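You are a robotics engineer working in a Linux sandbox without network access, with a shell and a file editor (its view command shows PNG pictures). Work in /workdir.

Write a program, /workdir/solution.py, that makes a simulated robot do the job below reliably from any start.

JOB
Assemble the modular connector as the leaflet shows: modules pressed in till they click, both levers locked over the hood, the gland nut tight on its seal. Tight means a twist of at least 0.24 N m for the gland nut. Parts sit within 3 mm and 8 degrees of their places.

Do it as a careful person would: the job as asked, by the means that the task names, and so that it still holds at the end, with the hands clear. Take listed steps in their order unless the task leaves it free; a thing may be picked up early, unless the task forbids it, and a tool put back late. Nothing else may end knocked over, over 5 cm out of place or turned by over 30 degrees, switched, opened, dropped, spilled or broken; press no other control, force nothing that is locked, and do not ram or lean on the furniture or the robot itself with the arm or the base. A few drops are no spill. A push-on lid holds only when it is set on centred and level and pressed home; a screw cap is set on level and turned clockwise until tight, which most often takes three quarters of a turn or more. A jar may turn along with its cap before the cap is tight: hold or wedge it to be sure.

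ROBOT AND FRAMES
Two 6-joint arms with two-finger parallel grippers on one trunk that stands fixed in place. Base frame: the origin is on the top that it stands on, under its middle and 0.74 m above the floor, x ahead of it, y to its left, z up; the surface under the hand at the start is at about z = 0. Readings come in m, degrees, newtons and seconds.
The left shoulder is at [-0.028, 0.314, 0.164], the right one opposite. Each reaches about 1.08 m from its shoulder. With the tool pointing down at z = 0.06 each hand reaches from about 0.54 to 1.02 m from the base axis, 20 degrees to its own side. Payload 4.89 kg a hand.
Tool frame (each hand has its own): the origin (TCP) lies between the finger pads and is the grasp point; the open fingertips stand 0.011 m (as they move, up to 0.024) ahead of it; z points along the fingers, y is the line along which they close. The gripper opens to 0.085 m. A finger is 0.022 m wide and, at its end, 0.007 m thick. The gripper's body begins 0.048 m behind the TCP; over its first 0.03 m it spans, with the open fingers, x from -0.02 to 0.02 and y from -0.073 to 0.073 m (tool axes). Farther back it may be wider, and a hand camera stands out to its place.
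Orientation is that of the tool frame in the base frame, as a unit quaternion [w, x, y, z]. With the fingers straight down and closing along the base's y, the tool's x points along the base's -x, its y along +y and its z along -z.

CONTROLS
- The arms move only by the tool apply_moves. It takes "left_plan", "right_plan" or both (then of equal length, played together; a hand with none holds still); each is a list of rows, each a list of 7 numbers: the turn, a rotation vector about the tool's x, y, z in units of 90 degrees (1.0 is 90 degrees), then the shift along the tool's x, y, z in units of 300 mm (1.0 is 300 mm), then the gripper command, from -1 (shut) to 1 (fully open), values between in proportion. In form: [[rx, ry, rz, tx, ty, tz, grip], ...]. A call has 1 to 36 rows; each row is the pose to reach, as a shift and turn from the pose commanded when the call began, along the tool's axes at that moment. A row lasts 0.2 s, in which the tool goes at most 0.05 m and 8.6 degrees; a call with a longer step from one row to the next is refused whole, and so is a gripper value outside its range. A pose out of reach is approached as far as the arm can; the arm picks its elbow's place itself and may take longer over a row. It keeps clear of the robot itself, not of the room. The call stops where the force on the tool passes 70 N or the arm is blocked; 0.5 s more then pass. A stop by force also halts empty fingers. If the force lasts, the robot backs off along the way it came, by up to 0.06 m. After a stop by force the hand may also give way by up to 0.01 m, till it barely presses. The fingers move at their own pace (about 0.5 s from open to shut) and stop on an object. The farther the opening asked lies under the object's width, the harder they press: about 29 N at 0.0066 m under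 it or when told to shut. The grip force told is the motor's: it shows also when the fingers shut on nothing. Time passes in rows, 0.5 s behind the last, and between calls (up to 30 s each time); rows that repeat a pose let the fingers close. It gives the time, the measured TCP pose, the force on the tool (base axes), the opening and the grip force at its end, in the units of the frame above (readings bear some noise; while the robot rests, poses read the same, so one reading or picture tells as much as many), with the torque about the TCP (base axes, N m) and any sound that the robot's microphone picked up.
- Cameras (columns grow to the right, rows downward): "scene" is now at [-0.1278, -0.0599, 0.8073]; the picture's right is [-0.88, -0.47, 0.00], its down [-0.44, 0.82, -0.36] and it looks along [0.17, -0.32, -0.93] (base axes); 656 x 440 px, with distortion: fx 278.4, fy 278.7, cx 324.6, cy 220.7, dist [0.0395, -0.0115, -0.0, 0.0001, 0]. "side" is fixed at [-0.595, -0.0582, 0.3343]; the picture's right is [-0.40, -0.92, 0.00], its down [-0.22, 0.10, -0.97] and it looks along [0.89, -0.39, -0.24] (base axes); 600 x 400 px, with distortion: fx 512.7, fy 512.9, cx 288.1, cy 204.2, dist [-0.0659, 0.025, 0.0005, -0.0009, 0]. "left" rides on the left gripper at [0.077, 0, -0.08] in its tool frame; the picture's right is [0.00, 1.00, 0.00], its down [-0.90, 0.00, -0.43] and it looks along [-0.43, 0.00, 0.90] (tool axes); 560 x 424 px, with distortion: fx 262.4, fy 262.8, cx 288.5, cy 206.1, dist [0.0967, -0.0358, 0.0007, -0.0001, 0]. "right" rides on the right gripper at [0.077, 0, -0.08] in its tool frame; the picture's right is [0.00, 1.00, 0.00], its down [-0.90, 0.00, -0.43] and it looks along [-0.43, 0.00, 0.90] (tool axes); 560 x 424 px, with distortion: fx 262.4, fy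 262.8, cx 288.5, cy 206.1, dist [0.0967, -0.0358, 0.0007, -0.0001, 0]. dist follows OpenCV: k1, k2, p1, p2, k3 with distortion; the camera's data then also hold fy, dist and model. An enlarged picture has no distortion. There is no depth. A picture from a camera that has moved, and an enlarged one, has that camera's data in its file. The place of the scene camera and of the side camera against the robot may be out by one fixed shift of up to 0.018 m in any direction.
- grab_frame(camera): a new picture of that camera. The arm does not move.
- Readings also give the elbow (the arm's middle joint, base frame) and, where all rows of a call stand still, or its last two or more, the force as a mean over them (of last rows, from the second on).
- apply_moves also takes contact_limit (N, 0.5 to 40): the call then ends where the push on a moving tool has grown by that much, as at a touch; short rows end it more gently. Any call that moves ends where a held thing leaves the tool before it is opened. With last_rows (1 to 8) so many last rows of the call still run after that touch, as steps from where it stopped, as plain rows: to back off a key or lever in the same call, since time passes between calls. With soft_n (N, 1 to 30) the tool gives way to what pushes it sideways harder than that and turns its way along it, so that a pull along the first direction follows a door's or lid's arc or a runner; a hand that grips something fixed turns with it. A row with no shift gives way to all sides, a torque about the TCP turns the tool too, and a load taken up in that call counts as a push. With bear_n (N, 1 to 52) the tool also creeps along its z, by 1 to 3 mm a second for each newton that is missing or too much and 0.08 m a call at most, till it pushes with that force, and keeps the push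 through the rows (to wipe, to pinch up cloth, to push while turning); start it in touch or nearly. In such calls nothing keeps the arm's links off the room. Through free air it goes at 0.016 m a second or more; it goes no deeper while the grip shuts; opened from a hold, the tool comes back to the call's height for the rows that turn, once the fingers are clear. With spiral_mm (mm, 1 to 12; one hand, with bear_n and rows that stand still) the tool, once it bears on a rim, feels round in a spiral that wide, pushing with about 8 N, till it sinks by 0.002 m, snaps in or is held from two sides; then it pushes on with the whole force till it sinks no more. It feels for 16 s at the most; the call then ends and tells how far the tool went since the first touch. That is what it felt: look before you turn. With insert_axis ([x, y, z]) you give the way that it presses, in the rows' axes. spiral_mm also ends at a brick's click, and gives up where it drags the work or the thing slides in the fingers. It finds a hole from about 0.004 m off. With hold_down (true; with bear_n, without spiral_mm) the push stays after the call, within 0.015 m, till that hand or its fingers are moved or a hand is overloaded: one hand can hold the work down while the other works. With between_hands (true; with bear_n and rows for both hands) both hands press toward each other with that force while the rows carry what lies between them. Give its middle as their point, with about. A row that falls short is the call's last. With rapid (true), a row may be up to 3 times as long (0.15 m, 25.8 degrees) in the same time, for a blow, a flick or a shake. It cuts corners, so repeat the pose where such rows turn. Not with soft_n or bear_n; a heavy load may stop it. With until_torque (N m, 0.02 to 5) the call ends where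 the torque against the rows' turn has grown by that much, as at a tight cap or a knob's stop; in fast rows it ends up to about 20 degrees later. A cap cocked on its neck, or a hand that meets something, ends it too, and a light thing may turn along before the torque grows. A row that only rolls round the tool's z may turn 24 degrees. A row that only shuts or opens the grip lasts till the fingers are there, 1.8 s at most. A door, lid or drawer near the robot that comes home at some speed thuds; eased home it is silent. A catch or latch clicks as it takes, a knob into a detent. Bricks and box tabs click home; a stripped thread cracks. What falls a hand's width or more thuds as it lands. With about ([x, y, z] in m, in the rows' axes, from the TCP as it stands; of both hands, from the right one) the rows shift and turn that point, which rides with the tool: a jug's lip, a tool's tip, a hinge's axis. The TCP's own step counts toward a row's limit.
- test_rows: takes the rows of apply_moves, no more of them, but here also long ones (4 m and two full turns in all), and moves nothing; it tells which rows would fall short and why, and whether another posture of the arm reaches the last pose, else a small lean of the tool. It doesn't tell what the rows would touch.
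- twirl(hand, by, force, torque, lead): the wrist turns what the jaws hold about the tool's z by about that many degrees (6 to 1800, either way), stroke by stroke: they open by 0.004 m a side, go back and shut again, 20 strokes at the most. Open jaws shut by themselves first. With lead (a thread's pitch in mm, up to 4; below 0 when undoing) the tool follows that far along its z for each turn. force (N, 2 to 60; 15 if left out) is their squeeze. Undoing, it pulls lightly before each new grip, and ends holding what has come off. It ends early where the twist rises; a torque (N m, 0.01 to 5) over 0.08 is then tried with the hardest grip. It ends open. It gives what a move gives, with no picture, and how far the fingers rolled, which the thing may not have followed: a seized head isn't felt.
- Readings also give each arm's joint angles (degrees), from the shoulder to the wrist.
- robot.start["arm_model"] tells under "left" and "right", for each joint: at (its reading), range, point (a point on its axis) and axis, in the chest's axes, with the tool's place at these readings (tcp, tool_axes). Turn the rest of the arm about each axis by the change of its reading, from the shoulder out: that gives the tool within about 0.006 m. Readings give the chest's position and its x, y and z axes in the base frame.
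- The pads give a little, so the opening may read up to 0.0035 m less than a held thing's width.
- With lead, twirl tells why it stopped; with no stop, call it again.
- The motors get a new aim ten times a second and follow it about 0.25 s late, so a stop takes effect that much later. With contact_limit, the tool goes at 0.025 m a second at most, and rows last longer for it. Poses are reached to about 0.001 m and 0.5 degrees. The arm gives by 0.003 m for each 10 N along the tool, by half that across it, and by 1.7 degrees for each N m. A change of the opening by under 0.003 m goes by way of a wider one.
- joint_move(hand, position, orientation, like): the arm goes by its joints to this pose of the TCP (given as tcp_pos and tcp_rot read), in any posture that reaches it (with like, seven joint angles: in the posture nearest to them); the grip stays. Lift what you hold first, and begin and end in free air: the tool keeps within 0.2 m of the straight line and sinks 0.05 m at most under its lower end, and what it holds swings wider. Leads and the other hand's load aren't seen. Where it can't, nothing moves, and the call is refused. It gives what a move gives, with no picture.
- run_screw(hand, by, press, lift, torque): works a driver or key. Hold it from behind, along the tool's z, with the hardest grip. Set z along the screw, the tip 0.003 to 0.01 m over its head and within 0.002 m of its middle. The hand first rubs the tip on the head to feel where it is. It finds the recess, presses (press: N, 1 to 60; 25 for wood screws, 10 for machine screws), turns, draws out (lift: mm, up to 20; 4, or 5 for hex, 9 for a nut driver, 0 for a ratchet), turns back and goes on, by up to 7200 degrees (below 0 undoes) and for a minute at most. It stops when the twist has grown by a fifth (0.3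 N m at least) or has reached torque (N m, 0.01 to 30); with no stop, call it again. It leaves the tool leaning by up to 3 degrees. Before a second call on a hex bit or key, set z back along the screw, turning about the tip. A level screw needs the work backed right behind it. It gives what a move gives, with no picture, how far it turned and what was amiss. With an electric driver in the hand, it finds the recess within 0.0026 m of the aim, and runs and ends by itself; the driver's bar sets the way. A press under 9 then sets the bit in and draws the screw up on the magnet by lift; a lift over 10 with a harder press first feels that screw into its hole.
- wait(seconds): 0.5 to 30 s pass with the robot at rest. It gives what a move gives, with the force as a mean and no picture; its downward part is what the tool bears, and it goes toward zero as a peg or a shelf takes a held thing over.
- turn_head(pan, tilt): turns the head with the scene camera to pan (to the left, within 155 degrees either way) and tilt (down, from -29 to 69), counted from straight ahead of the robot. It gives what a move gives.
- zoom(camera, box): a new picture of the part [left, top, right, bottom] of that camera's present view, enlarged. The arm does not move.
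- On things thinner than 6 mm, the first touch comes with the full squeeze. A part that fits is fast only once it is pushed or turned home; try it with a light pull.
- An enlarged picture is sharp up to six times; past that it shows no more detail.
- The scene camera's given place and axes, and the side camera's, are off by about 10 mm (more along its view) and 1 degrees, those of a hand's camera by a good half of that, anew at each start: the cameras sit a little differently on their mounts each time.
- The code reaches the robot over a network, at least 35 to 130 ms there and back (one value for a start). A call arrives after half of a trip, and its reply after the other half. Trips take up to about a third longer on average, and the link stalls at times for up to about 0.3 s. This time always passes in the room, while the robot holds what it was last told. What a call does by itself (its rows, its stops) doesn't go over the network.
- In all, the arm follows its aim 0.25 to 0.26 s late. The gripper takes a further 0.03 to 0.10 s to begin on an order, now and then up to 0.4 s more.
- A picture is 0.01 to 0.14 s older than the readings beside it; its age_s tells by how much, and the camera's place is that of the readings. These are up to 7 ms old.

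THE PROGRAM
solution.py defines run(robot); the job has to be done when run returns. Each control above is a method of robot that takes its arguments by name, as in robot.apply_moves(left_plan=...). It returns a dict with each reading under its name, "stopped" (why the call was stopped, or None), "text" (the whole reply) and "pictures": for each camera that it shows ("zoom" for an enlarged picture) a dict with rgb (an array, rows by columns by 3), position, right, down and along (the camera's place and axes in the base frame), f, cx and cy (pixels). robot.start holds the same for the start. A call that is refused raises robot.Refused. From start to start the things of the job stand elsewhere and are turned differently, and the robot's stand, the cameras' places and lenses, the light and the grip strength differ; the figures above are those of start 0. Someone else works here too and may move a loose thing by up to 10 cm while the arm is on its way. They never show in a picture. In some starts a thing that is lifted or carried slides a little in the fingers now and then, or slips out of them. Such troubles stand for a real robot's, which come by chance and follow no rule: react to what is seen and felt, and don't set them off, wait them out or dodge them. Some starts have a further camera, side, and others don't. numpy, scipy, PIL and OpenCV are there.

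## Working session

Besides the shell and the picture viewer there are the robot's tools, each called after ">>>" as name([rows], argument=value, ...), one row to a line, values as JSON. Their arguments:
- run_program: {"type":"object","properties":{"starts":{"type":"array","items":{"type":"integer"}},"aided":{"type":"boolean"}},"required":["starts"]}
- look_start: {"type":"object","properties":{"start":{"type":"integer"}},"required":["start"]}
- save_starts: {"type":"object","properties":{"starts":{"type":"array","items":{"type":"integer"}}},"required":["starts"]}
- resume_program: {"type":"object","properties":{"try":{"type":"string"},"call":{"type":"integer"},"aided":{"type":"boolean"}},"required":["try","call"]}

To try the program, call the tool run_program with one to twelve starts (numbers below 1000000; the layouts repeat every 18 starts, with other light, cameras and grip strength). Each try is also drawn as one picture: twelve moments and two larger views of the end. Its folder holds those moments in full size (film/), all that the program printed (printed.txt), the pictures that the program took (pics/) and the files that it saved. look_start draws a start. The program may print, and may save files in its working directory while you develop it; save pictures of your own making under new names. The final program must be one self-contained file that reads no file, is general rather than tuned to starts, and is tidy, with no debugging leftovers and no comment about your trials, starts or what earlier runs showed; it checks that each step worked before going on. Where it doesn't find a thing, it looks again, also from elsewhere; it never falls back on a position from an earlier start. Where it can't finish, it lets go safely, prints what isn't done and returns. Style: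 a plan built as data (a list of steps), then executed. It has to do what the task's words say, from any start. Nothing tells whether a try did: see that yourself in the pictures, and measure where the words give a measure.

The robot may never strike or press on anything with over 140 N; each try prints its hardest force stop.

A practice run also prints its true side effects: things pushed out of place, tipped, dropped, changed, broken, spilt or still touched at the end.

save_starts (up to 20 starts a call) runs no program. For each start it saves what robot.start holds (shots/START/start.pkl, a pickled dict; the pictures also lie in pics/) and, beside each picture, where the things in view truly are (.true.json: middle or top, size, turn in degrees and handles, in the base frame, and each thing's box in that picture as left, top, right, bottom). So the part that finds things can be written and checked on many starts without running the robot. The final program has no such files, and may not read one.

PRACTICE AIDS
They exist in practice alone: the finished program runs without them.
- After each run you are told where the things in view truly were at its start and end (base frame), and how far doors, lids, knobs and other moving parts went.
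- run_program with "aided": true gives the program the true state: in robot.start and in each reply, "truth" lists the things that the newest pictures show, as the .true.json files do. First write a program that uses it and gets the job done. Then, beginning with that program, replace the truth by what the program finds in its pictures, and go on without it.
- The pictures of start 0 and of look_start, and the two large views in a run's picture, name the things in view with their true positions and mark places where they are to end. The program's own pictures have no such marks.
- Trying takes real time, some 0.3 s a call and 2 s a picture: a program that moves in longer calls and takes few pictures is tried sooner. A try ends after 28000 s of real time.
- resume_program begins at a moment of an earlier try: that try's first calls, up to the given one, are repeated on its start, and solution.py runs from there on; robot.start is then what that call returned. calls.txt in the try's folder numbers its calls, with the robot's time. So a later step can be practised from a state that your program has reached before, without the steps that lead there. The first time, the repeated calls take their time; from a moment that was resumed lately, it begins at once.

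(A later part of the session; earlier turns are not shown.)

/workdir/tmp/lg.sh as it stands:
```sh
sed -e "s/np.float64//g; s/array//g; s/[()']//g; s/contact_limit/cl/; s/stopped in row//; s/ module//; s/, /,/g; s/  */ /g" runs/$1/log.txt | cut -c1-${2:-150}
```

>>> run_program(starts=[17,2,3,1,4,6], aided=true)

```text
start 17: the program ran to its end; ended at 591 s after 241 calls; force stops 0; side effects: none; picture: runs/021_start17/film.png
truly, at the start (base frame, m): connector housing middle [0.164, 0.055, 0.024], turned 97.0 degrees; connector hood middle [0.252, 0.278, 0.037], turned -86.0 degrees; gland seal middle [0.132, 0.291, 0.011], turned 40.0 degrees; grey power module middle [0.343, -0.103, 0.021], turned 72.0 degrees; orange signal module middle [0.316, -0.055, 0.021], turned 131.0 degrees; green data module middle [0.314, 0.151, 0.021], turned 115.0 degrees; blue air module middle [0.273, -0.209, 0.021], turned 88.0 degrees; gland nut middle [0.002, 0.144, 0.011], turned -73.0 degrees; module board middle [0.18, -0.17, 0.009], turned 90.0 degrees
truly, at the end (base frame, m): connector housing middle [0.164, 0.055, 0.024], turned 97.0 degrees; connector hood middle [0.164, 0.055, 0.077], turned -83.0 degrees; gland seal middle [0.164, 0.055, 0.111], turned -27.0 degrees; grey power module middle [0.167, 0.028, 0.045], turned -83.0 degrees; orange signal module middle [0.165, 0.046, 0.045], turned -83.0 degrees; green data module middle [0.163, 0.064, 0.045], turned -84.0 degrees; blue air module middle [0.16, 0.082, 0.045], turned 97.0 degrees; gland nut middle [0.164, 0.055, 0.114], turned -171.0 degrees
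truly, parts that move: right locking lever turns from 0 (shut) to 50 (open) degrees: 50 at the start, -0 to 50 on the way, 0 at the end; left locking lever turns from 0 (shut) to 50 (open) degrees: 50 at the start, -0 to 50 on the way, 0 at the end
done: hands clear
real 558 cpu 25

start 2: the program ran to its end; ended at 538 s after 245 calls; force stops 0; side effects: none; picture: runs/021_start2/film.png
truly, at the start (base frame, m): connector housing middle [0.162, 0.201, 0.024], turned -90.0 degrees; connector hood middle [0.255, 0.001, 0.037], turned -21.0 degrees; gland seal middle [0.044, 0.201, 0.011], turned 153.0 degrees; grey power module middle [0.273, 0.16, 0.021], turned -25.0 degrees; orange signal module middle [0.342, 0.386, 0.021], turned -58.0 degrees; green data module middle [0.271, 0.318, 0.021], turned -35.0 degrees; blue air module middle [0.27, 0.381, 0.021], turned -58.0 degrees; gland nut middle [0.08, 0.064, 0.011], turned 134.0 degrees; leaflet middle [0.501, 0.29, 0.133], turned -85.0 degrees; right locking lever middle [0.162, 0.141, 0.026], turned to 50.0 degrees (shut 0.0, open 50.0); left locking lever middle [0.163, 0.26, 0.026], turned to 50.0 degrees (shut 0.0, open 50.0); module board middle [0.17, 0.42, 0.009], turned -90.0 degrees
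truly, at the end (base frame, m): connector housing middle [0.162, 0.201, 0.024], turned -90.0 degrees; connector hood middle [0.162, 0.201, 0.077], turned -91.0 degrees; gland seal middle [0.162, 0.201, 0.111], turned -60.0 degrees; grey power module middle [0.162, 0.228, 0.045], turned 89.0 degrees; orange signal module middle [0.162, 0.21, 0.045], turned -90.0 degrees; green data module middle [0.162, 0.192, 0.045], turned -91.0 degrees; blue air module middle [0.162, 0.174, 0.045], turned 89.0 degrees; gland nut middle [0.162, 0.201, 0.114], turned 121.0 degrees
truly, parts that move: right locking lever turns from 0 (shut) to 50 (open) degrees: 50 at the start, -0 to 50 on the way, 0 at the end; left locking lever turns from 0 (shut) to 50 (open) degrees: 50 at the start, -0 to 50 on the way, 0 at the end
done: hands clear
real 494 cpu 16

start 3: the program ran to its end; ended at 1162 s after 365 calls; force stops 0; side effects: none; picture: runs/021_start3/film.png
truly, at the start (base frame, m): connector housing middle [0.204, 0.308, 0.024], turned -133.0 degrees; connector hood middle [0.059, 0.15, 0.037], turned -47.0 degrees; gland seal middle [0.018, 0.243, 0.011], turned -83.0 degrees; grey power module middle [0.541, 0.496, 0.021], turned 8.0 degrees; orange signal module middle [0.519, 0.371, 0.021], turned -78.0 degrees; green data module middle [0.246, 0.168, 0.021], turned 32.0 degrees; blue air module middle [0.345, 0.285, 0.021], turned -19.0 degrees; gland nut middle [0.188, 0.042, 0.011], turned -93.0 degrees; module board middle [0.346, 0.46, 0.009], turned -135.0 degrees; leaflet middle [0.433, 0.062, 0.133], turned -134.0 degrees; left locking lever middle [0.245, 0.351, 0.026], turned to 50.0 degrees (shut 0.0, open 50.0); right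 locking lever middle [0.164, 0.264, 0.026], turned to 50.0 degrees (shut 0.0, open 50.0)
truly, at the end (base frame, m): connector housing middle [0.204, 0.308, 0.024], turned -133.0 degrees; connector hood middle [0.204, 0.308, 0.077], turned 47.0 degrees; gland seal middle [0.204, 0.308, 0.112], turned 29.0 degrees; grey power module middle [0.223, 0.328, 0.045], turned 47.0 degrees; orange signal module middle [0.21, 0.315, 0.045], turned 48.0 degrees; green data module middle [0.198, 0.301, 0.045], turned -133.0 degrees; blue air module middle [0.186, 0.288, 0.045], turned -133.0 degrees; gland nut middle [0.211, 0.087, 0.015], turned 40.0 degrees
truly, parts that move: left locking lever turns from 0 (shut) to 50 (open) degrees: 50 at the start, -0 to 50 on the way, 0 at the end; right locking lever turns from 0 (shut) to 50 (open) degrees: 50 at the start, -0 to 50 on the way, 0 at the end
done: seal in the gland
setback: the seal slipped out of the fingers
setback: the nut slipped out of the fingers
setback: the nut is no longer in its place
setback: the nut is not where it was
setback: the nut is not where it was
setback: the nut is not where it was
real 886 cpu 171

start 1: the program ran to its end; ended at 516 s after 204 calls; force stops 0; side effects: x2 hood is still touched; picture: runs/021_start1/film.png
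truly, at the start (base frame, m): connector housing middle [0.205, 0.29, 0.024], turned -135.0 degrees; connector hood middle [0.161, 0.088, 0.037], turned -158.0 degrees; gland seal middle [0.087, 0.154, 0.011], turned -37.0 degrees; grey power module middle [0.335, 0.357, 0.007], turned -15.0 degrees; orange signal module middle [0.337, 0.285, 0.021], turned 68.0 degrees; green data module middle [0.29, 0.376, 0.021], turned -119.0 degrees; blue air module middle [0.341, 0.509, 0.007], turned -101.0 degrees; gland nut middle [0.273, 0.208, 0.011], turned 63.0 degrees; leaflet middle [0.419, 0.061, 0.133], turned -130.0 degrees; module board middle [0.382, 0.447, 0.009], turned -164.0 degrees
truly, at the end (base frame, m): connector housing middle [0.205, 0.29, 0.024], turned -135.0 degrees; connector hood middle [-0.269, -0.679, 0.314], turned -160.0 degrees; gland seal middle [0.087, 0.154, 0.011], turned -37.0 degrees; grey power module middle [0.224, 0.309, 0.045], turned 45.0 degrees; orange signal module middle [0.211, 0.296, 0.045], turned 45.0 degrees; green data module middle [0.199, 0.284, 0.045], turned 45.0 degrees; blue air module middle [0.186, 0.271, 0.045], turned -135.0 degrees; gland nut middle [0.273, 0.208, 0.011], turned 63.0 degrees
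truly, parts that move: left locking lever turns from 0 (shut) to 50 (open) degrees: 50 at the start, 50 to 50 on the way, 50 at the end; right locking lever turns from 0 (shut) to 50 (open) degrees: 50 at the start, 50 to 50 on the way, 50 at the end
done: blue module clicked into its slot
setback: the hood has slid in the fingers
setback: the right arm was held up: the place for the hood is not clear
setback: the right arm was held up: the place for the hood is not clear
setback: the right arm was held up: the place for the hood is not clear
setback: the right arm was held up: the place for the hood is not clear
setback: the right arm was held up: the hood met something above the table
real 423 cpu 20

start 4: the program ran to its end; ended at 854 s after 334 calls; force stops 0; side effects: none; picture: runs/021_start4/film.png
truly, at the start (base frame, m): connector housing middle [0.135, 0.238, 0.024], turned -134.0 degrees; connector hood middle [-0.073, 0.144, 0.037], turned 56.0 degrees; gland seal middle [0.086, 0.045, 0.011], turned 120.0 degrees; grey power module middle [0.217, 0.349, 0.021], turned -154.0 degrees; orange signal module middle [0.515, 0.418, 0.021], turned 127.0 degrees; green data module middle [0.288, 0.491, 0.021], turned -158.0 degrees; blue air module middle [0.281, 0.292, 0.021], turned -136.0 degrees; gland nut middle [0.21, 0.111, 0.011], turned 105.0 degrees; leaflet middle [0.466, 0.066, 0.133], turned -136.0 degrees; module board middle [0.311, 0.424, 0.009], turned -135.0 degrees; left locking lever middle [0.177, 0.281, 0.026], turned to 50.0 degrees (shut 0.0, open 50.0)
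truly, at the end (base frame, m): connector housing middle [0.135, 0.238, 0.024], turned -134.0 degrees; connector hood middle [0.135, 0.238, 0.077], turned 46.0 degrees; gland seal middle [0.135, 0.237, 0.111], turned 166.0 degrees; grey power module middle [0.154, 0.257, 0.045], turned -134.0 degrees; orange signal module middle [0.142, 0.244, 0.045], turned -134.0 degrees; green data module middle [0.129, 0.231, 0.045], turned 46.0 degrees; blue air module middle [0.117, 0.218, 0.045], turned -134.0 degrees; gland nut middle [0.135, 0.238, 0.114], turned -130.0 degrees
truly, parts that move: left locking lever turns from 0 (shut) to 50 (open) degrees: 50 at the start, -0 to 50 on the way, 0 at the end; right locking lever turns from 0 (shut) to 50 (open) degrees: 50 at the start, -0 to 50 on the way, 0 at the end
done: hands clear
setback: the hood slipped out of the fingers
real 725 cpu 41

start 6: the program ran to its end; ended at 671 s after 275 calls; force stops 0; side effects: none; picture: runs/021_start6/film.png
truly, at the start (base frame, m): connector housing middle [0.16, 0.05, 0.024], turned 90.0 degrees; connector hood middle [0.086, 0.212, 0.037], turned -15.0 degrees; gland seal middle [0.074, 0.081, 0.011], turned -174.0 degrees; grey power module middle [0.268, 0.131, 0.021], turned 130.0 degrees; orange signal module middle [0.085, -0.266, 0.021], turned 105.0 degrees; green data module middle [-0.025, -0.157, 0.021], turned 144.0 degrees; blue air module middle [0.065, -0.061, 0.021], turned -139.0 degrees; gland nut middle [0.222, 0.222, 0.011], turned -132.0 degrees
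truly, at the end (base frame, m): connector housing middle [0.16, 0.05, 0.024], turned 90.0 degrees; connector hood middle [0.16, 0.05, 0.077], turned -91.0 degrees; gland seal middle [0.16, 0.049, 0.111], turned 53.0 degrees; grey power module middle [0.16, 0.023, 0.045], turned -90.0 degrees; orange signal module middle [0.16, 0.041, 0.045], turned 90.0 degrees; green data module middle [0.16, 0.059, 0.045], turned 90.0 degrees; blue air module middle [0.16, 0.077, 0.045], turned 90.0 degrees; gland nut middle [0.16, 0.05, 0.114], turned -58.0 degrees
truly, parts that move: left locking lever turns from 0 (shut) to 50 (open) degrees: 50 at the start, -0 to 50 on the way, 0 at the end; right locking lever turns from 0 (shut) to 50 (open) degrees: 50 at the start, -0 to 50 on the way, 0 at the end
done: hands clear
real 613 cpu 20
```

```bash
cd /workdir && bash tmp/lg.sh 021_start17 170 | sed -n '/done: nut upright/,$p'
```

```text
done: nut upright and within reach
 inspect 43 grey err [0.5 -0.4 0.0] z 21 tilt 0.0/0 yaw 73.8/72
 pick 43 grey left tilt 0 room 0.011 w 0.03 open 0.054
 confirm 45 grey [-0.2 0.1] 0.95 err [0.4 -0.3 0.0] z 21 tilt 0.0/0 yaw 73.0/72
 # 47 l {cl: 6} [0.3411,-0.1065,0.0513] F [0.2,-0.5,-0.2] M [0.02,-0.03,0.0] w 0.0542 0.1 
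 confirm 52 housing [0.2 0.5] 1.00 err [-0.2 0.6 3.0] z 27 tilt 0.0/0 yaw 97.3/97
 load 53 grey True [1.1 0.0 2.8] lean -0.0 err [0.3 -0.8 1.0] z 101 tilt 0.3/1 yaw 97.2/-83
 # 55 l {cl: 5} [0.1651,0.0335,0.1054] F [0.4,0.1,-0.2] M [-0.01,-0.03,-0.01] w 0.0299 26.9 
 # 57 l {bear_n: 5} [0.1671,0.0334,0.0951] F [-4.2,-4.0,4.0] M [-0.21,0.17,-0.03] w 0.0299 26.7 
 # 58 l {bear_n: 25} [0.167,0.033,0.0797] F [-7.3,1.6,23.2] M [-0.03,0.15,-0.04] w 0.0299 27.1 snap
 = put_in_place [0.2 -0.7 0.8]
 # 62 l {cl: 8} [0.1672,0.0335,0.0924] F [-0.7,0.5,-0.1] M [-0.02,0.01,-0.03] w 0.0002 22.0 
 # 63 l {bear_n: 25} [0.1675,0.0333,0.0895] F [-3.1,7.4,25.5] M [0.22,0.11,0.03] w 0.0002 17.2 
 = fit_module [-0.2]
done: grey clicked into its slot
 inspect 66 orange err [-0.5 -0.0 -0.0] z 21 tilt 0.0/0 yaw 130.2/131
 pick 66 orange left tilt 0 room 0.036 w 0.03 open 0.054
 confirm 68 orange [-0.1 -0.3] 0.99 err [-0.6 -0.4 -0.0] z 21 tilt 0.0/0 yaw 131.9/131
 # 70 l {cl: 6} [0.3184,-0.0592,0.0511] F [-0.1,0.5,-0.8] M [-0.01,0.0,0.0] w 0.0546 0.0 
 confirm 74 housing [-0.2 -0.4] 1.00 err [-0.4 0.2 3.0] z 27 tilt 0.0/0 yaw 97.3/97
 load 75 orange True [0.8 -0.0 -0.3] lean -0.0 err [0.2 0.1 0.2] z 105 tilt 0.5/0 yaw 97.4/-83
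 # 77 l {cl: 5} [0.1645,0.0514,0.1] F [-0.3,0.2,-0.1] M [-0.01,0.0,0.02] w 0.0298 26.8 
 # 79 l {bear_n: 5} [0.1641,0.0513,0.0888] F [-0.7,0.0,2.8] M [0.03,0.04,0.01] w 0.0298 26.9 
 # 80 l {bear_n: 25} [0.1643,0.0513,0.0756] F [-3.2,5.2,23.3] M [0.06,0.15,0.01] w 0.0298 27.1 snap
 = put_in_place [0.1 0.3 -0.3]
 # 84 l {cl: 8} [0.1635,0.05,0.0914] F [0.1,0.6,-0.7] M [0.02,0.01,-0.01] w 0.0 21.7 
 # 85 l {bear_n: 25} [0.1636,0.0495,0.0897] F [-4.0,5.9,26.9] M [0.21,0.15,0.01] w 0.0 16.8 
 = fit_module [0.0]
done: orange clicked into its slot
 inspect 88 green err [-0.3 0.4 0.0] z 21 tilt 0.0/0 yaw 116.8/115
 pick 88 green left tilt 0 room 0.043 w 0.03 open 0.054
 confirm 90 green [-0.2 0.1] 0.99 err [-0.5 0.5 0.0] z 21 tilt 0.0/0 yaw 116.3/115
 # 92 l {cl: 6} [0.3147,0.148,0.053] F [-0.2,0.6,1.1] M [0.0,0.0,0.0] w 0.0542 0.0 
 confirm 97 housing [-0.0 -0.6] 0.93 err [-0.4 -0.4 3.0] z 27 tilt 0.0/0 yaw 97.3/97
 load 98 green True [-0.5 -0.1 1.6] lean -0.0 err [0.0 -1.4 -0.6] z 101 tilt 0.2/0 yaw 97.5/-83
 # 100 l {cl: 5} [0.1623,0.0681,0.1035] F [-0.2,0.9,-0.2] M [0.0,0.01,0.01] w 0.03 26.3 
 # 102 l {bear_n: 5} [0.1618,0.0677,0.0919] F [3.2,-1.0,2.5] M [-0.03,-0.16,0.02] w 0.03 26.4 
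 # 103 l {bear_n: 25} [0.162,0.0676,0.0768] F [-1.2,2.5,24.1] M [0.05,0.04,0.02] w 0.03 26.8 snap
 = put_in_place [0.1 -0.4 -1.0]
 # 107 l {cl: 8} [0.1617,0.0687,0.0918] F [0.1,-0.3,-0.1] M [-0.01,0.01,0.04] w 0.0001 21.2 
 # 108 l {bear_n: 25} [0.1619,0.0679,0.0897] F [-4.0,5.0,23.9] M [0.14,0.1,0.0] w 0.0001 16.8 
 = fit_module [0.0]
done: green clicked into its slot
 inspect 111 blue err [0.5 -0.7 0.0] z 21 tilt 0.0/0 yaw 88.1/88
 pick 111 blue left tilt 0 room 0.032 w 0.03 open 0.054
 confirm 113 blue [-0.2 -0.1] 1.00 err [0.3 -0.8 0.0] z 21 tilt 0.0/0 yaw 88.0/88
 # 115 l {cl: 6} [0.2715,-0.2068,0.0536] F [-0.8,0.1,0.1] M [0.03,-0.02,-0.03] w 0.0547 0.0 
 confirm 119 housing [0.5 -0.5] 0.96 err [0.1 -0.9 3.0] z 27 tilt 0.0/0 yaw 97.4/97
 load 120 blue True [0.5 -0.1 2.2] lean -0.0 err [-0.3 -0.9 -0.7] z 102 tilt 0.2/0 yaw 96.8/97
 # 122 l {cl: 5} [0.1601,0.0843,0.1049] F [0.6,0.6,-0.7] M [-0.01,0.01,-0.01] w 0.03 26.8 
 # 123 l {bear_n: 5} [0.1604,0.0843,0.0915] F [-0.5,0.7,2.6] M [0.0,-0.01,-0.01] w 0.03 26.8 
 # 124 l {bear_n: 25} [0.1603,0.084,0.0775] F [-4.7,5.0,26.0] M [0.08,0.08,0.0] w 0.03 27.0 snap
 = put_in_place [-0.0 -0.2 -0.8]
 # 128 l {cl: 8} [0.1595,0.085,0.0912] F [0.4,-0.1,1.0] M [-0.01,0.0,-0.03] w 0.0 21.7 
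 # 129 l {bear_n: 25} [0.1599,0.0847,0.0897] F [-3.0,6.0,26.6] M [0.22,0.12,-0.04] w 0.0 16.7 
 = fit_module [0.0]
done: blue clicked into its slot
 inspect 135 hood err [-0.5 -0.2 0.1] z 37 tilt 0.0/0 yaw 94.1/-86
 pick 135 hood right tilt 0 room 0.006 w 0.043 open 0.067
 confirm 137 hood [0.4 0.7] 0.83 err [-0.1 0.6 0.1] z 37 tilt 0.0/0 yaw 94.3/-86
 # 139 r {cl: 6} [0.2515,0.2787,0.0446] F [0.3,0.5,0.0] M [0.02,0.03,-0.03] w 0.0673 0.0 
 confirm 143 housing [-0.6 1.5] 1.00 err [-0.5 0.7 3.0] z 27 tilt 0.0/0 yaw 97.0/97
 load 144 hood True [-0.2 -0.2 0.7] lean 0.0 err [0.0 1.3 0.5] z 127 tilt 0.2/0 yaw 97.6/-82
 # 146 r {cl: 5} [0.1643,0.0561,0.1132] F [0.4,0.5,-2.4] M [0.0,0.0,0.01] w 0.0428 26.6 
 # 148 r {bear_n: 5} [0.164,0.0559,0.0868] F [-0.4,2.0,-2.6] M [0.1,0.01,0.08] w 0.0428 27.0 
 = put_in_place [0.6 0.6 2.2]
 confirm 151 housing [0.2 -0.2] 1.00 err [-0.3 0.4 3.0] z 27 tilt 0.0/0 yaw 97.2/97
 = check_seated [0.6 73.5]
done: hood on the housing
 confirm 153 housing [-0.2 0.5] 1.00 err [-0.5 1.0 3.0] z 27 tilt 0.0/0 yaw 97.1/97
 # 156 r {cl: 6} [0.148,0.1532,0.036] F [0.4,0.8,0.0] M [0.02,0.01,-0.02] w 0.0001 21.8 
 # 157 r {cl: 20} [0.1482,0.1405,0.0615] F [-0.9,-0.6,-0.8] M [-0.01,0.02,0.0] w 0.0001 21.8 
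 # 158 r {cl: 7} [0.1506,0.1288,0.0762] F [0.6,0.6,0.3] M [0.05,0.0,-0.01] w 0.0001 22.1 9 right hand: the force on t 
 = lock_lever [4.3 -4.3]
done: first lever locked
 confirm 161 housing [0.6 -0.7] 0.89 err [0.1 0.2 3.0] z 27 tilt 0.0/0 yaw 97.0/97
 # 164 r {cl: 6} [0.1759,-0.0421,0.0352] F [-0.5,0.2,-0.2] M [0.02,0.04,-0.04] w 0.0 19.9 
 # 165 r {cl: 20} [0.174,-0.0312,0.0603] F [-0.9,0.0,0.6] M [-0.03,-0.01,0.0] w 0.0 17.5 
 # 166 r {cl: 7} [0.1721,-0.0191,0.0754] F [0.6,-0.6,-0.8] M [0.04,0.02,-0.01] w 0.0 19.6 9 right hand: the force on t 
 = lock_lever [5.1 0.4]
done: second lever locked
 inspect 169 seal err [-0.3 0.6 -0.5] z 10 tilt 0.0/0 yaw -3.8/40
 pick 169 seal right tilt 0 room 0.019 w 0.016 open 0.04
 confirm 171 seal [-0.5 -0.2] 0.95 err [-0.8 0.4 -0.5] z 10 tilt 0.0/0 yaw -7.9/40
 # 173 r {cl: 6} [0.1324,0.2903,0.0358] F [0.4,0.4,-0.2] M [0.04,0.0,0.01] w 0.04 0.0 
 confirm 177 hood [-0.0 0.4] 0.71 err [0.1 0.6 0.1] z 77 tilt 0.0/0 yaw 97.5/-83
 load 178 seal True [-3.0 -0.2 1.1] lean -0.0 err [-0.5 1.5 -1.8] z 160 tilt 0.4/1 yaw 97.2/-20
 # 180 r {cl: 5} [0.165,0.0521,0.1527] F [0.2,-0.9,0.6] M [0.03,0.01,-0.02] w 0.0159 26.7 
 # 182 r {bear_n: 5} [0.1639,0.0529,0.1464] F [-0.7,3.7,2.4] M [0.13,-0.03,0.0] w 0.0159 26.6 
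 = put_in_place [-0.5 -0.5 7.3]
 confirm 185 hood [0.0 0.1] 0.79 err [0.1 0.7 0.1] z 77 tilt 0.0/0 yaw 97.3/-83
 = check_seated [0.6 87.5]
done: seal in the gland
 inspect 190 nut err [0.2 -0.2 0.3] z 11 tilt 0.0/0 yaw 47.8/-73
 pick 190 nut left tilt 0 room 0.027 w 0.03 open 0.054
 confirm 192 nut [0.1 0.2] 0.75 err [0.3 -0.0 0.3] z 11 tilt 0.0/0 yaw 47.5/-73
 # 194 l {cl: 6} [0.0028,0.1446,0.026] F [0.6,0.6,-0.4] M [0.03,-0.02,0.03] w 0.0541 0.0 
 confirm 198 hood [-0.3 -0.9] 0.71 err [-0.2 -0.2 0.1] z 77 tilt 0.0/0 yaw 97.6/-83
 load 199 nut True [-0.6 -0.0 -1.5] lean 0.0 err [0.2 0.5 -0.0] z 170 tilt 0.1/0 yaw 97.5/-143
 # 201 l {cl: 5} [0.1643,0.055,0.15] F [-0.1,0.1,-0.6] M [-0.01,0.0,0.01] w 0.0307 27.1 
 # 202 l {bear_n: 5} [0.1645,0.0549,0.1334] F [0.0,3.7,3.7] M [0.05,0.12,0.03] w 0.0307 26.6 
 = put_in_place [0.2 0.0 0.6]
 # 209 l {bear_n: 5,until_torque: 0.25} [0.1641,0.055,0.1286] F [-0.4,0.1,3.9] M [-0.04,0.03,0.05] w 0.0305 26.2 
 # 210 l {bear_n: 5,until_torque: 0.25} [0.1638,0.0549,0.1279] F [-0.5,1.6,7.2] M [0.02,0.0,0.03] w 0.0305 26.8 
 # 217 l {bear_n: 5,until_torque: 0.25} [0.1635,0.055,0.1276] F [0.7,0.9,6.3] M [-0.01,0.1,0.02] w 0.0302 26.7 
 # 218 l {bear_n: 5,until_torque: 0.25} [0.1636,0.0548,0.127] F [-1.1,1.2,4.6] M [-0.04,0.03,0.02] w 0.0302 26.8 
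 # 224 l {bear_n: 5,until_torque: 0.25} [0.1635,0.0551,0.1286] F [0.7,-0.4,3.3] M [0.04,0.0,0.02] w 0.0304 26.7 
 # 225 l {bear_n: 5,until_torque: 0.25} [0.1635,0.055,0.128] F [0.2,0.2,3.4] M [0.03,0.02,0.04] w 0.0304 27.2 
 # 232 l {bear_n: 5,until_torque: 0.25} [0.1644,0.0552,0.1294] F [0.3,0.3,3.6] M [-0.05,-0.19,0.0] w 0.0304 26.7 
 # 233 l {bear_n: 5,until_torque: 0.25} [0.1641,0.0551,0.1292] F [0.5,0.0,-0.1] M [0.12,-0.03,-0.22] w 0.0304 27.2 9 left hand: the torque grew 
 = fit_nut [-290.0 50.0 1110.7 45.0]
done: gland nut tight
done: hands clear
real 558 cpu 25
```

View /workdir/runs/021_start17/film.png

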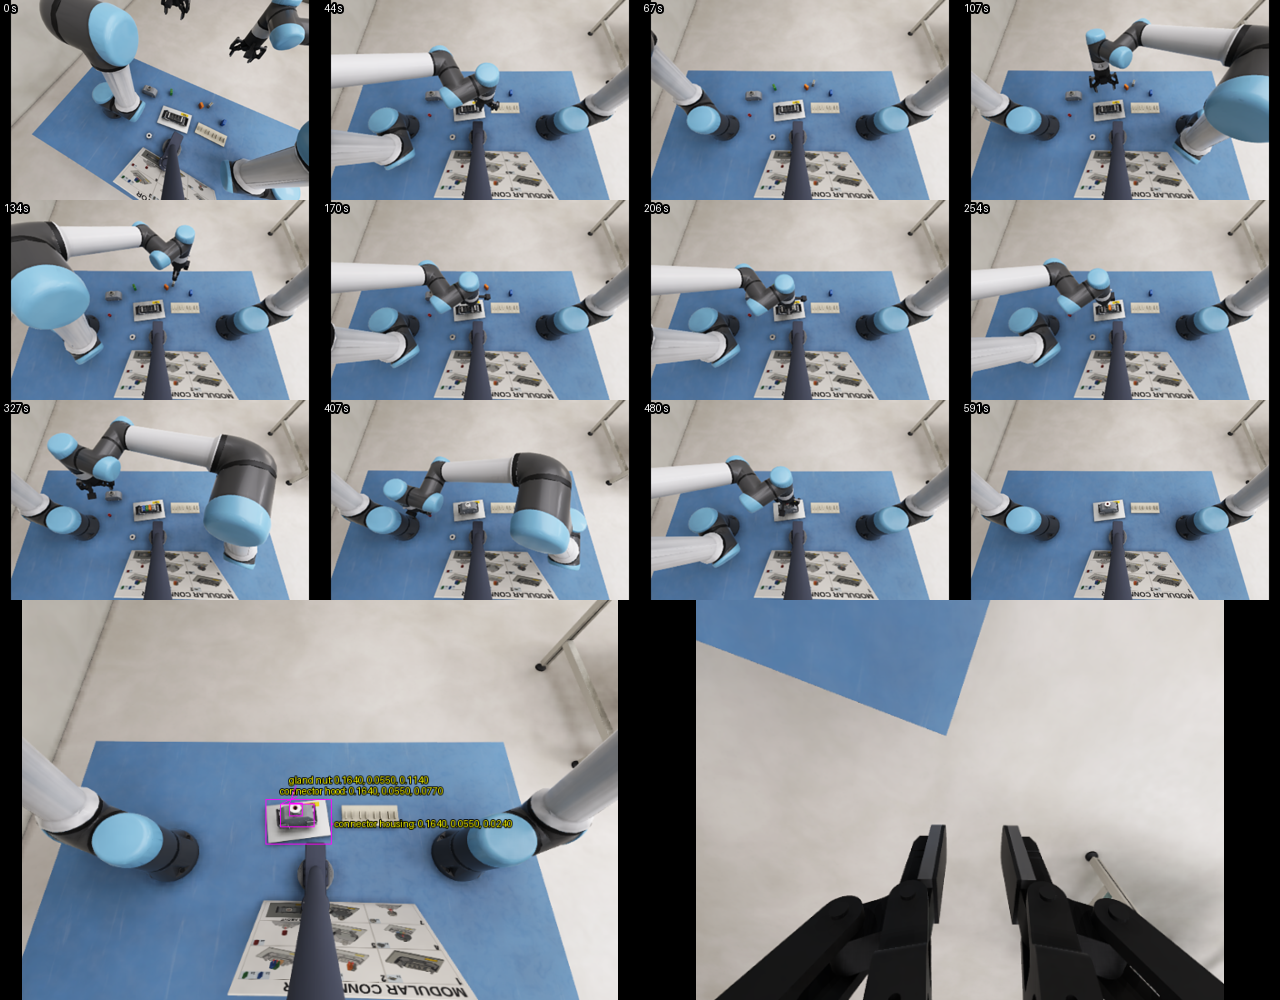

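```bash
cd /workdir && for s in 2 4 6 3 1; do echo == $s; bash tmp/lg.sh 021_start$s 150 | grep -E "^ =|setback|LOST|load|spiral|thud|pop|crack"; done
```

```text
== 2
 load 48 nut True [0.7 -0.1 -0.7] lean 0.0 err [1.4 -1.2 0.9] z 96 tilt 0.2/0 yaw 40.3/40
 load 65 grey True [0.4 -0.1 -0.9] lean -0.0 err [-0.3 0.6 1.3] z 104 tilt 0.2/0 yaw -90.4/89
 = put_in_place [-0.1 0.4 0.9]
 = fit_module [0.0]
 load 87 orange True [0.4 -0.2 -0.1] lean -0.0 err [-0.0 -0.1 0.4] z 103 tilt 0.3/0 yaw -90.0/-90
 = put_in_place [-0.2 0.0 0.1]
 = fit_module [0.0]
 load 109 green True [0.7 -0.1 -0.4] lean 0.0 err [0.0 0.4 0.8] z 104 tilt 0.1/0 yaw -90.3/-91
 = put_in_place [-0.0 0.3 0.6]
 = fit_module [-0.3]
 load 131 blue True [-0.5 -0.2 0.1] lean 0.0 err [0.0 0.3 -0.5] z 104 tilt 0.2/0 yaw -90.7/89
 = put_in_place [-0.1 0.2 -0.1]
 = fit_module [0.0]
 load 152 hood True [-0.2 -0.0 0.5] lean 0.0 err [0.0 0.1 -0.5] z 127 tilt 0.1/0 yaw -90.1/-90
 = put_in_place [-0.2 0.3 -0.2]
 = check_seated [0.1 86.3]
 = lock_lever [5.5 0.1]
 = lock_lever [5.2 9.5]
 load 186 seal True [-1.4 -0.2 0.7] lean 0.0 err [0.1 -0.8 -1.4] z 161 tilt 0.1/3 yaw -90.2/-56
 = put_in_place [-0.5 -0.1 7.6]
 = check_seated [1.0 91.1]
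 load 203 nut True [0.5 -0.1 0.0] lean 0.0 err [-1.2 0.1 0.6] z 169 tilt 0.2/0 yaw -90.4/150
 = put_in_place [-0.1 -0.2 0.9]
 = fit_nut [-230.0 100.0 1110.3 47.0]
== 4
 load 52 orange True [0.1 -0.2 -0.1] lean 0.0 err [-1.1 -0.8 0.1] z 106 tilt 0.2/0 yaw -119.7/60
 load 74 green True [-1.3 -0.0 0.2] lean -0.0 err [-0.9 -2.2 -0.6] z 104 tilt 0.3/0 yaw -120.3/59
setback: the hood slipped out of the fingers
 LOST hood in housing frame [201.1 -89.6 37.0] tilt 0
 load 110 hood True [-0.3 -0.2 -0.1] lean 0.0 err [-0.5 -1.2 0.9] z 121 tilt 0.2/0 yaw -80.1/100
 load 129 seal True [-1.0 -0.1 0.0] lean 0.0 err [0.1 0.0 0.2] z 96 tilt 0.1/1 yaw -139.7/117
 load 145 grey True [-1.3 -0.1 1.5] lean 0.0 err [-1.0 -0.6 -1.0] z 102 tilt 0.3/0 yaw -133.8/-134
 = put_in_place [-0.4 -0.7 -0.8]
 = fit_module [-0.1]
 load 167 orange True [0.5 -0.1 1.0] lean 0.0 err [-0.3 -0.3 -0.3] z 103 tilt 0.3/0 yaw -133.7/-134
 = put_in_place [-0.3 -0.0 -0.2]
 = fit_module [-0.2]
 load 189 green True [-0.4 -0.1 0.5] lean -0.0 err [0.1 0.4 -0.1] z 103 tilt 0.3/0 yaw -133.5/46
 = put_in_place [-0.1 -0.1 -0.6]
 = fit_module [0.0]
 load 211 blue True [-0.6 -0.1 0.7] lean -0.0 err [0.5 1.0 -0.1] z 104 tilt 0.3/0 yaw -133.3/-134
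 = put_in_place [0.2 -0.2 -0.8]
 = fit_module [-0.2]
 load 232 hood True [-0.3 -0.1 8.5] lean 0.0 err [0.4 0.4 -0.6] z 120 tilt 0.2/0 yaw -133.4/47
 = put_in_place [0.4 0.6 -1.5]
 = check_seated [0.6 87.3]
 = lock_lever [5.7 20.1]
 = lock_lever [4.9 0.4]
 load 270 seal True [-0.4 -0.1 1.9] lean 0.0 err [-0.6 0.3 -0.8] z 161 tilt 0.3/0 yaw -133.6/170
 = put_in_place [0.7 0.3 -0.7]
 = check_seated [0.2 93.3]
 load 289 nut True [0.9 -0.0 -0.0] lean 0.0 err [-1.1 -0.3 0.9] z 168 tilt 0.0/0 yaw -103.7/-104
 = put_in_place [-0.9 0.4 0.8]
 = fit_nut [-250.0 80.0 1106.9 40.0]
== 6
 load 47 blue True [-1.8 0.0 0.3] lean 0.0 err [-1.5 0.4 -0.4] z 106 tilt 0.1/0 yaw 59.8/-120
 load 63 seal True [-1.3 0.3 -0.4] lean 0.0 err [0.5 -1.0 0.3] z 95 tilt 0.2/1 yaw -80.3/-95
 load 79 grey True [0.8 -0.1 -1.0] lean 0.0 err [-0.0 -0.3 1.0] z 105 tilt 0.0/0 yaw 90.3/-90
 = put_in_place [-0.1 -0.3 1.1]
 = fit_module [0.0]
 load 100 orange True [-0.3 0.0 0.3] lean -0.0 err [0.5 -0.6 -0.6] z 102 tilt 0.3/0 yaw 90.5/90
 = put_in_place [0.1 -0.4 -0.3]
 = fit_module [-0.3]
 load 124 green True [1.1 0.2 -0.4] lean -0.0 err [-0.2 -0.8 0.7] z 104 tilt 0.3/0 yaw 90.2/90
 = put_in_place [0.0 -0.1 0.6]
 = fit_module [0.0]
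 load 149 blue True [0.6 -0.1 -0.8] lean 0.0 err [0.2 -0.4 1.4] z 104 tilt 0.0/0 yaw 90.5/90
 = put_in_place [0.1 -0.1 0.8]
 = fit_module [-0.2]
 load 173 hood True [-0.6 0.2 0.2] lean 0.0 err [-0.5 0.2 -0.5] z 128 tilt 0.2/1 yaw 90.5/-90
 = put_in_place [-0.2 0.4 0.9]
 = check_seated [0.1 73.9]
 = lock_lever [5.0 0.5]
 = lock_lever [4.5 -0.0]
 load 210 seal True [-1.1 0.2 0.9] lean -0.0 err [0.1 1.3 -1.1] z 160 tilt 0.1/2 yaw 90.5/55
 = put_in_place [0.3 0.4 -0.9]
 = check_seated [0.1 98.1]
 load 231 nut True [0.7 0.2 -0.4] lean 0.0 err [0.4 -0.2 0.9] z 169 tilt 0.2/1 yaw 89.4/-31
 # 236 r {bear_n: 8,spiral_mm: 3} [0.1595,0.0496,0.135] F [-0.5,1.2,0.2] M [0.01,-0.09,0.01] w 0.0302 32.2 3 right hand: it sank and be 
 = put_in_place [0.2 0.1 1.0]
 = fit_nut [-50.0 280.0 1109.6 40.0]
== 3
 load 50 grey True [-1.1 -0.1 1.5] lean -0.0 err [0.6 0.1 -0.7] z 103 tilt 0.3/0 yaw -0.2/0
 load 73 orange True [-0.4 -0.0 0.9] lean 0.0 err [-0.4 0.3 0.3] z 106 tilt 0.1/0 yaw 20.0/20
 load 92 grey True [1.0 -0.1 2.3] lean -0.0 err [0.4 0.4 2.0] z 101 tilt 0.2/1 yaw -133.3/47
 = put_in_place [0.6 0.6 -8.1]
 = fit_module [0.1]
 load 114 orange True [0.6 -0.1 0.4] lean -0.0 err [-0.8 -0.3 0.3] z 103 tilt 0.1/0 yaw -133.0/47
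 = put_in_place [0.1 -0.3 -0.4]
 = fit_module [0.0]
 load 136 green True [-0.7 -0.1 0.2] lean -0.0 err [0.3 0.8 0.0] z 104 tilt 0.3/0 yaw -132.9/-133
 = put_in_place [0.5 0.2 -0.6]
 = fit_module [0.2]
 load 158 blue True [-1.2 -0.2 0.0] lean 0.0 err [-0.3 -0.4 -0.4] z 104 tilt 0.0/0 yaw -133.2/-133
 = put_in_place [-0.1 0.3 -0.6]
 = fit_module [-0.1]
 load 180 hood True [-1.0 -0.2 0.3] lean -0.0 err [-0.2 -0.4 0.5] z 128 tilt 0.1/0 yaw -133.3/47
 = put_in_place [-0.4 -0.2 0.2]
 = check_seated [0.3 71.7]
 = lock_lever [5.3 -0.2]
 = lock_lever [4.8 -0.1]
setback: the seal slipped out of the fingers
 LOST seal in housing frame [74.8 -45.7 21.0] tilt 0
 load 233 seal True [0.1 -0.2 4.7] lean 0.0 err [0.6 -0.0 -0.1] z 159 tilt 0.3/0 yaw 17.3/29
 = put_in_place [-0.1 -0.5 -1.2]
 = check_seated [0.8 83.7]
setback: the nut slipped out of the fingers
 LOST nut in housing frame [172.9 122.9 15.0] tilt 90
 load 274 nut True [-2.4 -0.1 -0.3] lean 0.0 err [-1.5 2.6 -0.9] z 102 tilt 90.2/90 yaw 39.9/40
setback: the nut is no longer in its place
setback: the nut is not where it was
 LOST nut in housing frame [157.3 154.7 15.0] tilt 90
setback: the nut is not where it was
 LOST nut in housing frame [157.2 154.7 15.0] tilt 90
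setback: the nut is not where it was
== 1
 load 55 grey True [-2.0 -0.2 0.1] lean 0.0 err [-0.7 -0.1 -1.3] z 105 tilt 0.0/0 yaw -140.3/40
 load 81 blue True [-0.7 -0.2 1.2] lean 0.0 err [0.7 0.0 0.6] z 106 tilt 0.4/0 yaw 40.2/40
 load 101 grey True [-1.2 0.3 1.9] lean 0.0 err [0.6 0.8 -1.2] z 102 tilt 0.2/0 yaw -135.1/45
 = put_in_place [0.2 0.3 -1.5]
 = fit_module [0.0]
 load 123 orange True [-1.0 0.3 3.0] lean -0.0 err [-0.0 0.4 -0.6] z 100 tilt 0.5/1 yaw -135.1/45
 = put_in_place [0.5 0.7 -1.6]
 = fit_module [-0.1]
 load 145 green True [1.0 0.3 0.8] lean -0.0 err [0.5 -0.0 -0.3] z 103 tilt 0.3/0 yaw -135.4/44
 = put_in_place [0.6 0.4 -0.3]
 = fit_module [0.0]
 load 168 blue True [-1.1 0.3 1.4] lean -0.0 err [0.1 0.8 -0.6] z 102 tilt 0.1/0 yaw -135.4/-136
 = put_in_place [0.4 0.4 -1.6]
 = fit_module [-0.1]
 load 190 hood False [0.0 0.0 0.0] lean 0.0 err [-0.3 -0.9 18.1] z 128 tilt 0.2/0 yaw -135.0/-135
setback: the hood has slid in the fingers
setback: the right arm was held up: the place for the hood is not clear
setback: the right arm was held up: the place for the hood is not clear
setback: the right arm was held up: the place for the hood is not clear
setback: the right arm was held up: the place for the hood is not clear
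 load 201 hood False [0.0 0.0 0.0] lean 0.0 err [-0.3 0.1 17.8] z 122 tilt 0.1/0 yaw 100.3/100
setback: the right arm was held up: the hood met something above the table
```

```bash
cd /workdir && bash tmp/lg.sh 021_start1 170 | sed -n '/done: blue clicked/,$p'; bash tmp/lg.sh 021_start3 170 | sed -n '/done: second lever/,$p'; ls runs/021_start1 | grep png | tail -12;  ls runs/021_start3 | grep png | tail -32
```

```text
done: blue clicked into its slot
 inspect 180 hood err [0.4 -0.5 0.1] z 37 tilt 0.0/0 yaw 22.6/-158
 pick 180 hood right tilt 0 room 0.032 w 0.043 open 0.067
 confirm 183 hood [-0.1 -0.3] 0.82 err [0.3 -0.8 0.1] z 37 tilt 0.0/0 yaw 22.3/-158
 # 185 r {cl: 6} [0.1612,0.0875,0.0437] F [-0.2,-0.3,0.0] M [0.0,-0.03,-0.01] w 0.0667 0.0 
 confirm 189 housing [-0.1 -0.9] 0.97 err [0.2 -0.4 3.0] z 27 tilt 0.0/0 yaw -135.1/-135
 load 190 hood False [0.0 0.0 0.0] lean 0.0 err [-0.3 -0.9 18.1] z 128 tilt 0.2/0 yaw -135.0/-135
setback: the hood has slid in the fingers
setback: the right arm was held up: the place for the hood is not clear
setback: the right arm was held up: the place for the hood is not clear
setback: the right arm was held up: the place for the hood is not clear
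setback: the right arm was held up: the place for the hood is not clear
 load 201 hood False [0.0 0.0 0.0] lean 0.0 err [-0.3 0.1 17.8] z 122 tilt 0.1/0 yaw 100.3/100
 # 202 r {cl: 3} [0.1652,0.0749,0.0621] F [-0.1,-1.2,-3.5] M [0.03,-0.03,0.01] w 0.0416 21.8 8 right hand: the force on t 
setback: the right arm was held up: the hood met something above the table
NOT DONE: hood on the housing
NOT DONE: first lever locked
NOT DONE: second lever locked
NOT DONE: seal in the gland
NOT DONE: gland nut tight
NOT DONE: hands clear
real 423 cpu 20
done: second lever locked
 inspect 204 seal err [-0.4 0.3 -0.5] z 10 tilt 0.0/0 yaw 5.5/-83
 pick 204 seal right tilt 0 room 0.04 w 0.016 open 0.04
 confirm 206 seal [-0.1 -0.1] 0.98 err [-0.6 0.2 -0.5] z 10 tilt 0.0/0 yaw 6.1/-83
 # 208 r {cl: 6} [0.017,0.2427,0.0359] F [0.3,0.9,-0.3] M [0.01,-0.05,-0.02] w 0.04 0.1 
 # 211 r {} [0.1527,0.2971,0.1703] F [-0.1,-0.2,-0.4] M [0.05,-0.03,0.01] w 0.0 20.1 21 right hand: the held thin 
setback: the seal slipped out of the fingers
 LOST seal in housing frame [74.8 -45.7 21.0] tilt 0
 inspect 223 seal err [-0.2 0.1 -1.5] z 20 tilt 0.0/0 yaw -21.2/175
 pick 223 seal right tilt 0 room 0.007 w 0.016 open 0.04
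 confirm 226 seal [-0.2 0.4] 1.00 err [-0.4 0.5 -1.5] z 20 tilt 0.0/0 yaw -17.9/175
 # 228 r {cl: 6} [0.1199,0.2857,0.0492] F [-0.1,0.3,-0.2] M [-0.01,0.0,-0.03] w 0.0396 0.1 
 confirm 232 hood [-0.5 0.5] 0.81 err [0.3 0.2 0.1] z 77 tilt 0.0/0 yaw -133.3/47
 load 233 seal True [0.1 -0.2 4.7] lean 0.0 err [0.6 -0.0 -0.1] z 159 tilt 0.3/0 yaw 17.3/29
 # 235 r {cl: 5} [0.2048,0.3092,0.1578] F [0.6,0.2,0.4] M [0.01,0.01,0.0] w 0.0157 25.1 
 # 237 r {bear_n: 5} [0.2043,0.3077,0.1417] F [0.1,0.8,2.5] M [-0.02,0.01,0.0] w 0.0157 24.1 
 = put_in_place [-0.1 -0.5 -1.2]
 confirm 240 hood [-0.1 0.1] 0.74 err [0.2 0.2 0.1] z 77 tilt 0.0/0 yaw -133.0/47
 = check_seated [0.8 83.7]
done: seal in the gland
 inspect 242 nut err [0.2 0.0 0.3] z 11 tilt 0.0/0 yaw 26.9/-93
 pick 242 nut right tilt 0 room 0.006 w 0.03 open 0.054
 confirm 244 nut [-0.2 0.1] 0.59 err [0.0 0.1 0.3] z 11 tilt 0.0/0 yaw 26.9/-93
 # 246 r {cl: 6} [0.1879,0.0426,0.0276] F [0.1,-0.1,-0.5] M [0.0,0.02,-0.01] w 0.0542 0.0 
 # 248 r {} [0.1877,0.0414,0.1128] F [0.7,-0.4,0.0] M [0.0,0.01,0.03] w 0.0 19.7 12 right hand: the held thin 
setback: the nut slipped out of the fingers
 LOST nut in housing frame [172.9 122.9 15.0] tilt 90
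 inspect 260 nut err [-0.6 0.3 -0.0] z 15 tilt 90.0/90 yaw 150.5/150
 inspect 265 nut err [1.1 -0.6 -0.0] z 15 tilt 90.0/90 yaw -33.1/150
 pick 265 nut right tilt 30 room 0.037 w 0.03 open 0.054
 confirm 267 nut [-1.2 -0.2] 0.49 err [0.2 -0.5 -0.0] z 15 tilt 90.0/90 yaw -30.6/150
 # 269 r {cl: 6} [0.1803,0.1095,0.0363] F [-0.2,-0.3,-0.1] M [0.0,0.0,-0.01] w 0.0546 0.1 
 load 274 nut True [-2.4 -0.1 -0.3] lean 0.0 err [-1.5 2.6 -0.9] z 102 tilt 90.2/90 yaw 39.9/40
 # 275 r {cl: 3} [0.2054,0.0798,0.0422] F [-1.3,-0.2,1.1] M [0.0,-0.01,0.03] w 0.0305 25.2 12 right hand: the force on 
 inspect 282 nut err [-0.2 0.2 0.5] z 16 tilt 90.8/90 yaw 162.0/40
 pick 282 nut right tilt 30 room 0.026 w 0.03 open 0.054
setback: the nut is no longer in its place
 inspect 310 nut NONE true [0.211,0.087,0.015],90
setback: the nut is not where it was
 LOST nut in housing frame [157.3 154.7 15.0] tilt 90
 inspect 337 nut NONE true [0.211,0.087,0.015],90
setback: the nut is not where it was
 LOST nut in housing frame [157.2 154.7 15.0] tilt 90
 inspect 363 nut NONE true [0.211,0.087,0.015],90
setback: the nut is not where it was
NOT DONE: gland nut tight
NOT DONE: hands clear
real 886 cpu 171
168_check_l_blue.png
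180_inspect_hood.png
183_pick_hood.png
189_fetch_hood.png
190_check_l_hood.png
192_set_dow_hood.png
194_set_dow_hood.png
196_set_dow_hood.png
198_set_dow_hood.png
200_set_dow_hood.png
201_check_l_hood.png
film.png
232_fetch_seal.png
233_check_l_seal.png
240_check_s_seal.png
242_inspect_nut.png
244_pick_nut.png
255_scene.png
258_inspect_nut.png
260_inspect_nut.png
263_inspect_nut.png
265_inspect_nut.png
267_pick_nut.png
273_set_dow_nut.png
274_check_l_nut.png
280_inspect_nut.png
282_inspect_nut.png
284_pick_nut.png
291_scene.png
294_inspect_nut.png
299_inspect_nut.png
304_inspect_nut.png
310_inspect_nut.png
318_scene.png
321_inspect_nut.png
326_inspect_nut.png
331_inspect_nut.png
337_inspect_nut.png
345_scene.png
348_inspect_nut.png
353_inspect_nut.png
358_inspect_nut.png
363_inspect_nut.png
film.png
```

```bash
cd /workdir && cat tmp/show.py; cd runs/021_start3 && ALL=1 python3 ../../tmp/show.py 4 0.7 $PWD/258_inspect_nut.png $PWD/260_inspect_nut.png $PWD/263_inspect_nut.png $PWD/265_inspect_nut.png $PWD/280_inspect_nut.png $PWD/282_inspect_nut.png $PWD/284_pick_nut.png $PWD/294_inspect_nut.png $PWD/299_inspect_nut.png $PWD/304_inspect_nut.png $PWD/310_inspect_nut.png $PWD/223_inspect_seal.png
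```

```text
from vis import *
# show.py cols scale files...   overlays the state known at that time
ims=[]
for f in sys.argv[3:]:
    c,v=state(f); s=float(sys.argv[2]); im=canvas(v,s)
    for a in c.arms:
        if a.load: draw(im,mask_for(c,v,a.load),a.load,a.pose@inv(a.hold),s)
    for n,t in c.things.items():
        if t.pose is not None and (n.split()[0] in f or os.environ.get('ALL')): draw(im,mask_for(c,v,t),t,t.pose,s)
    ims.append(im)
grid('a',ims,int(sys.argv[1]))
```

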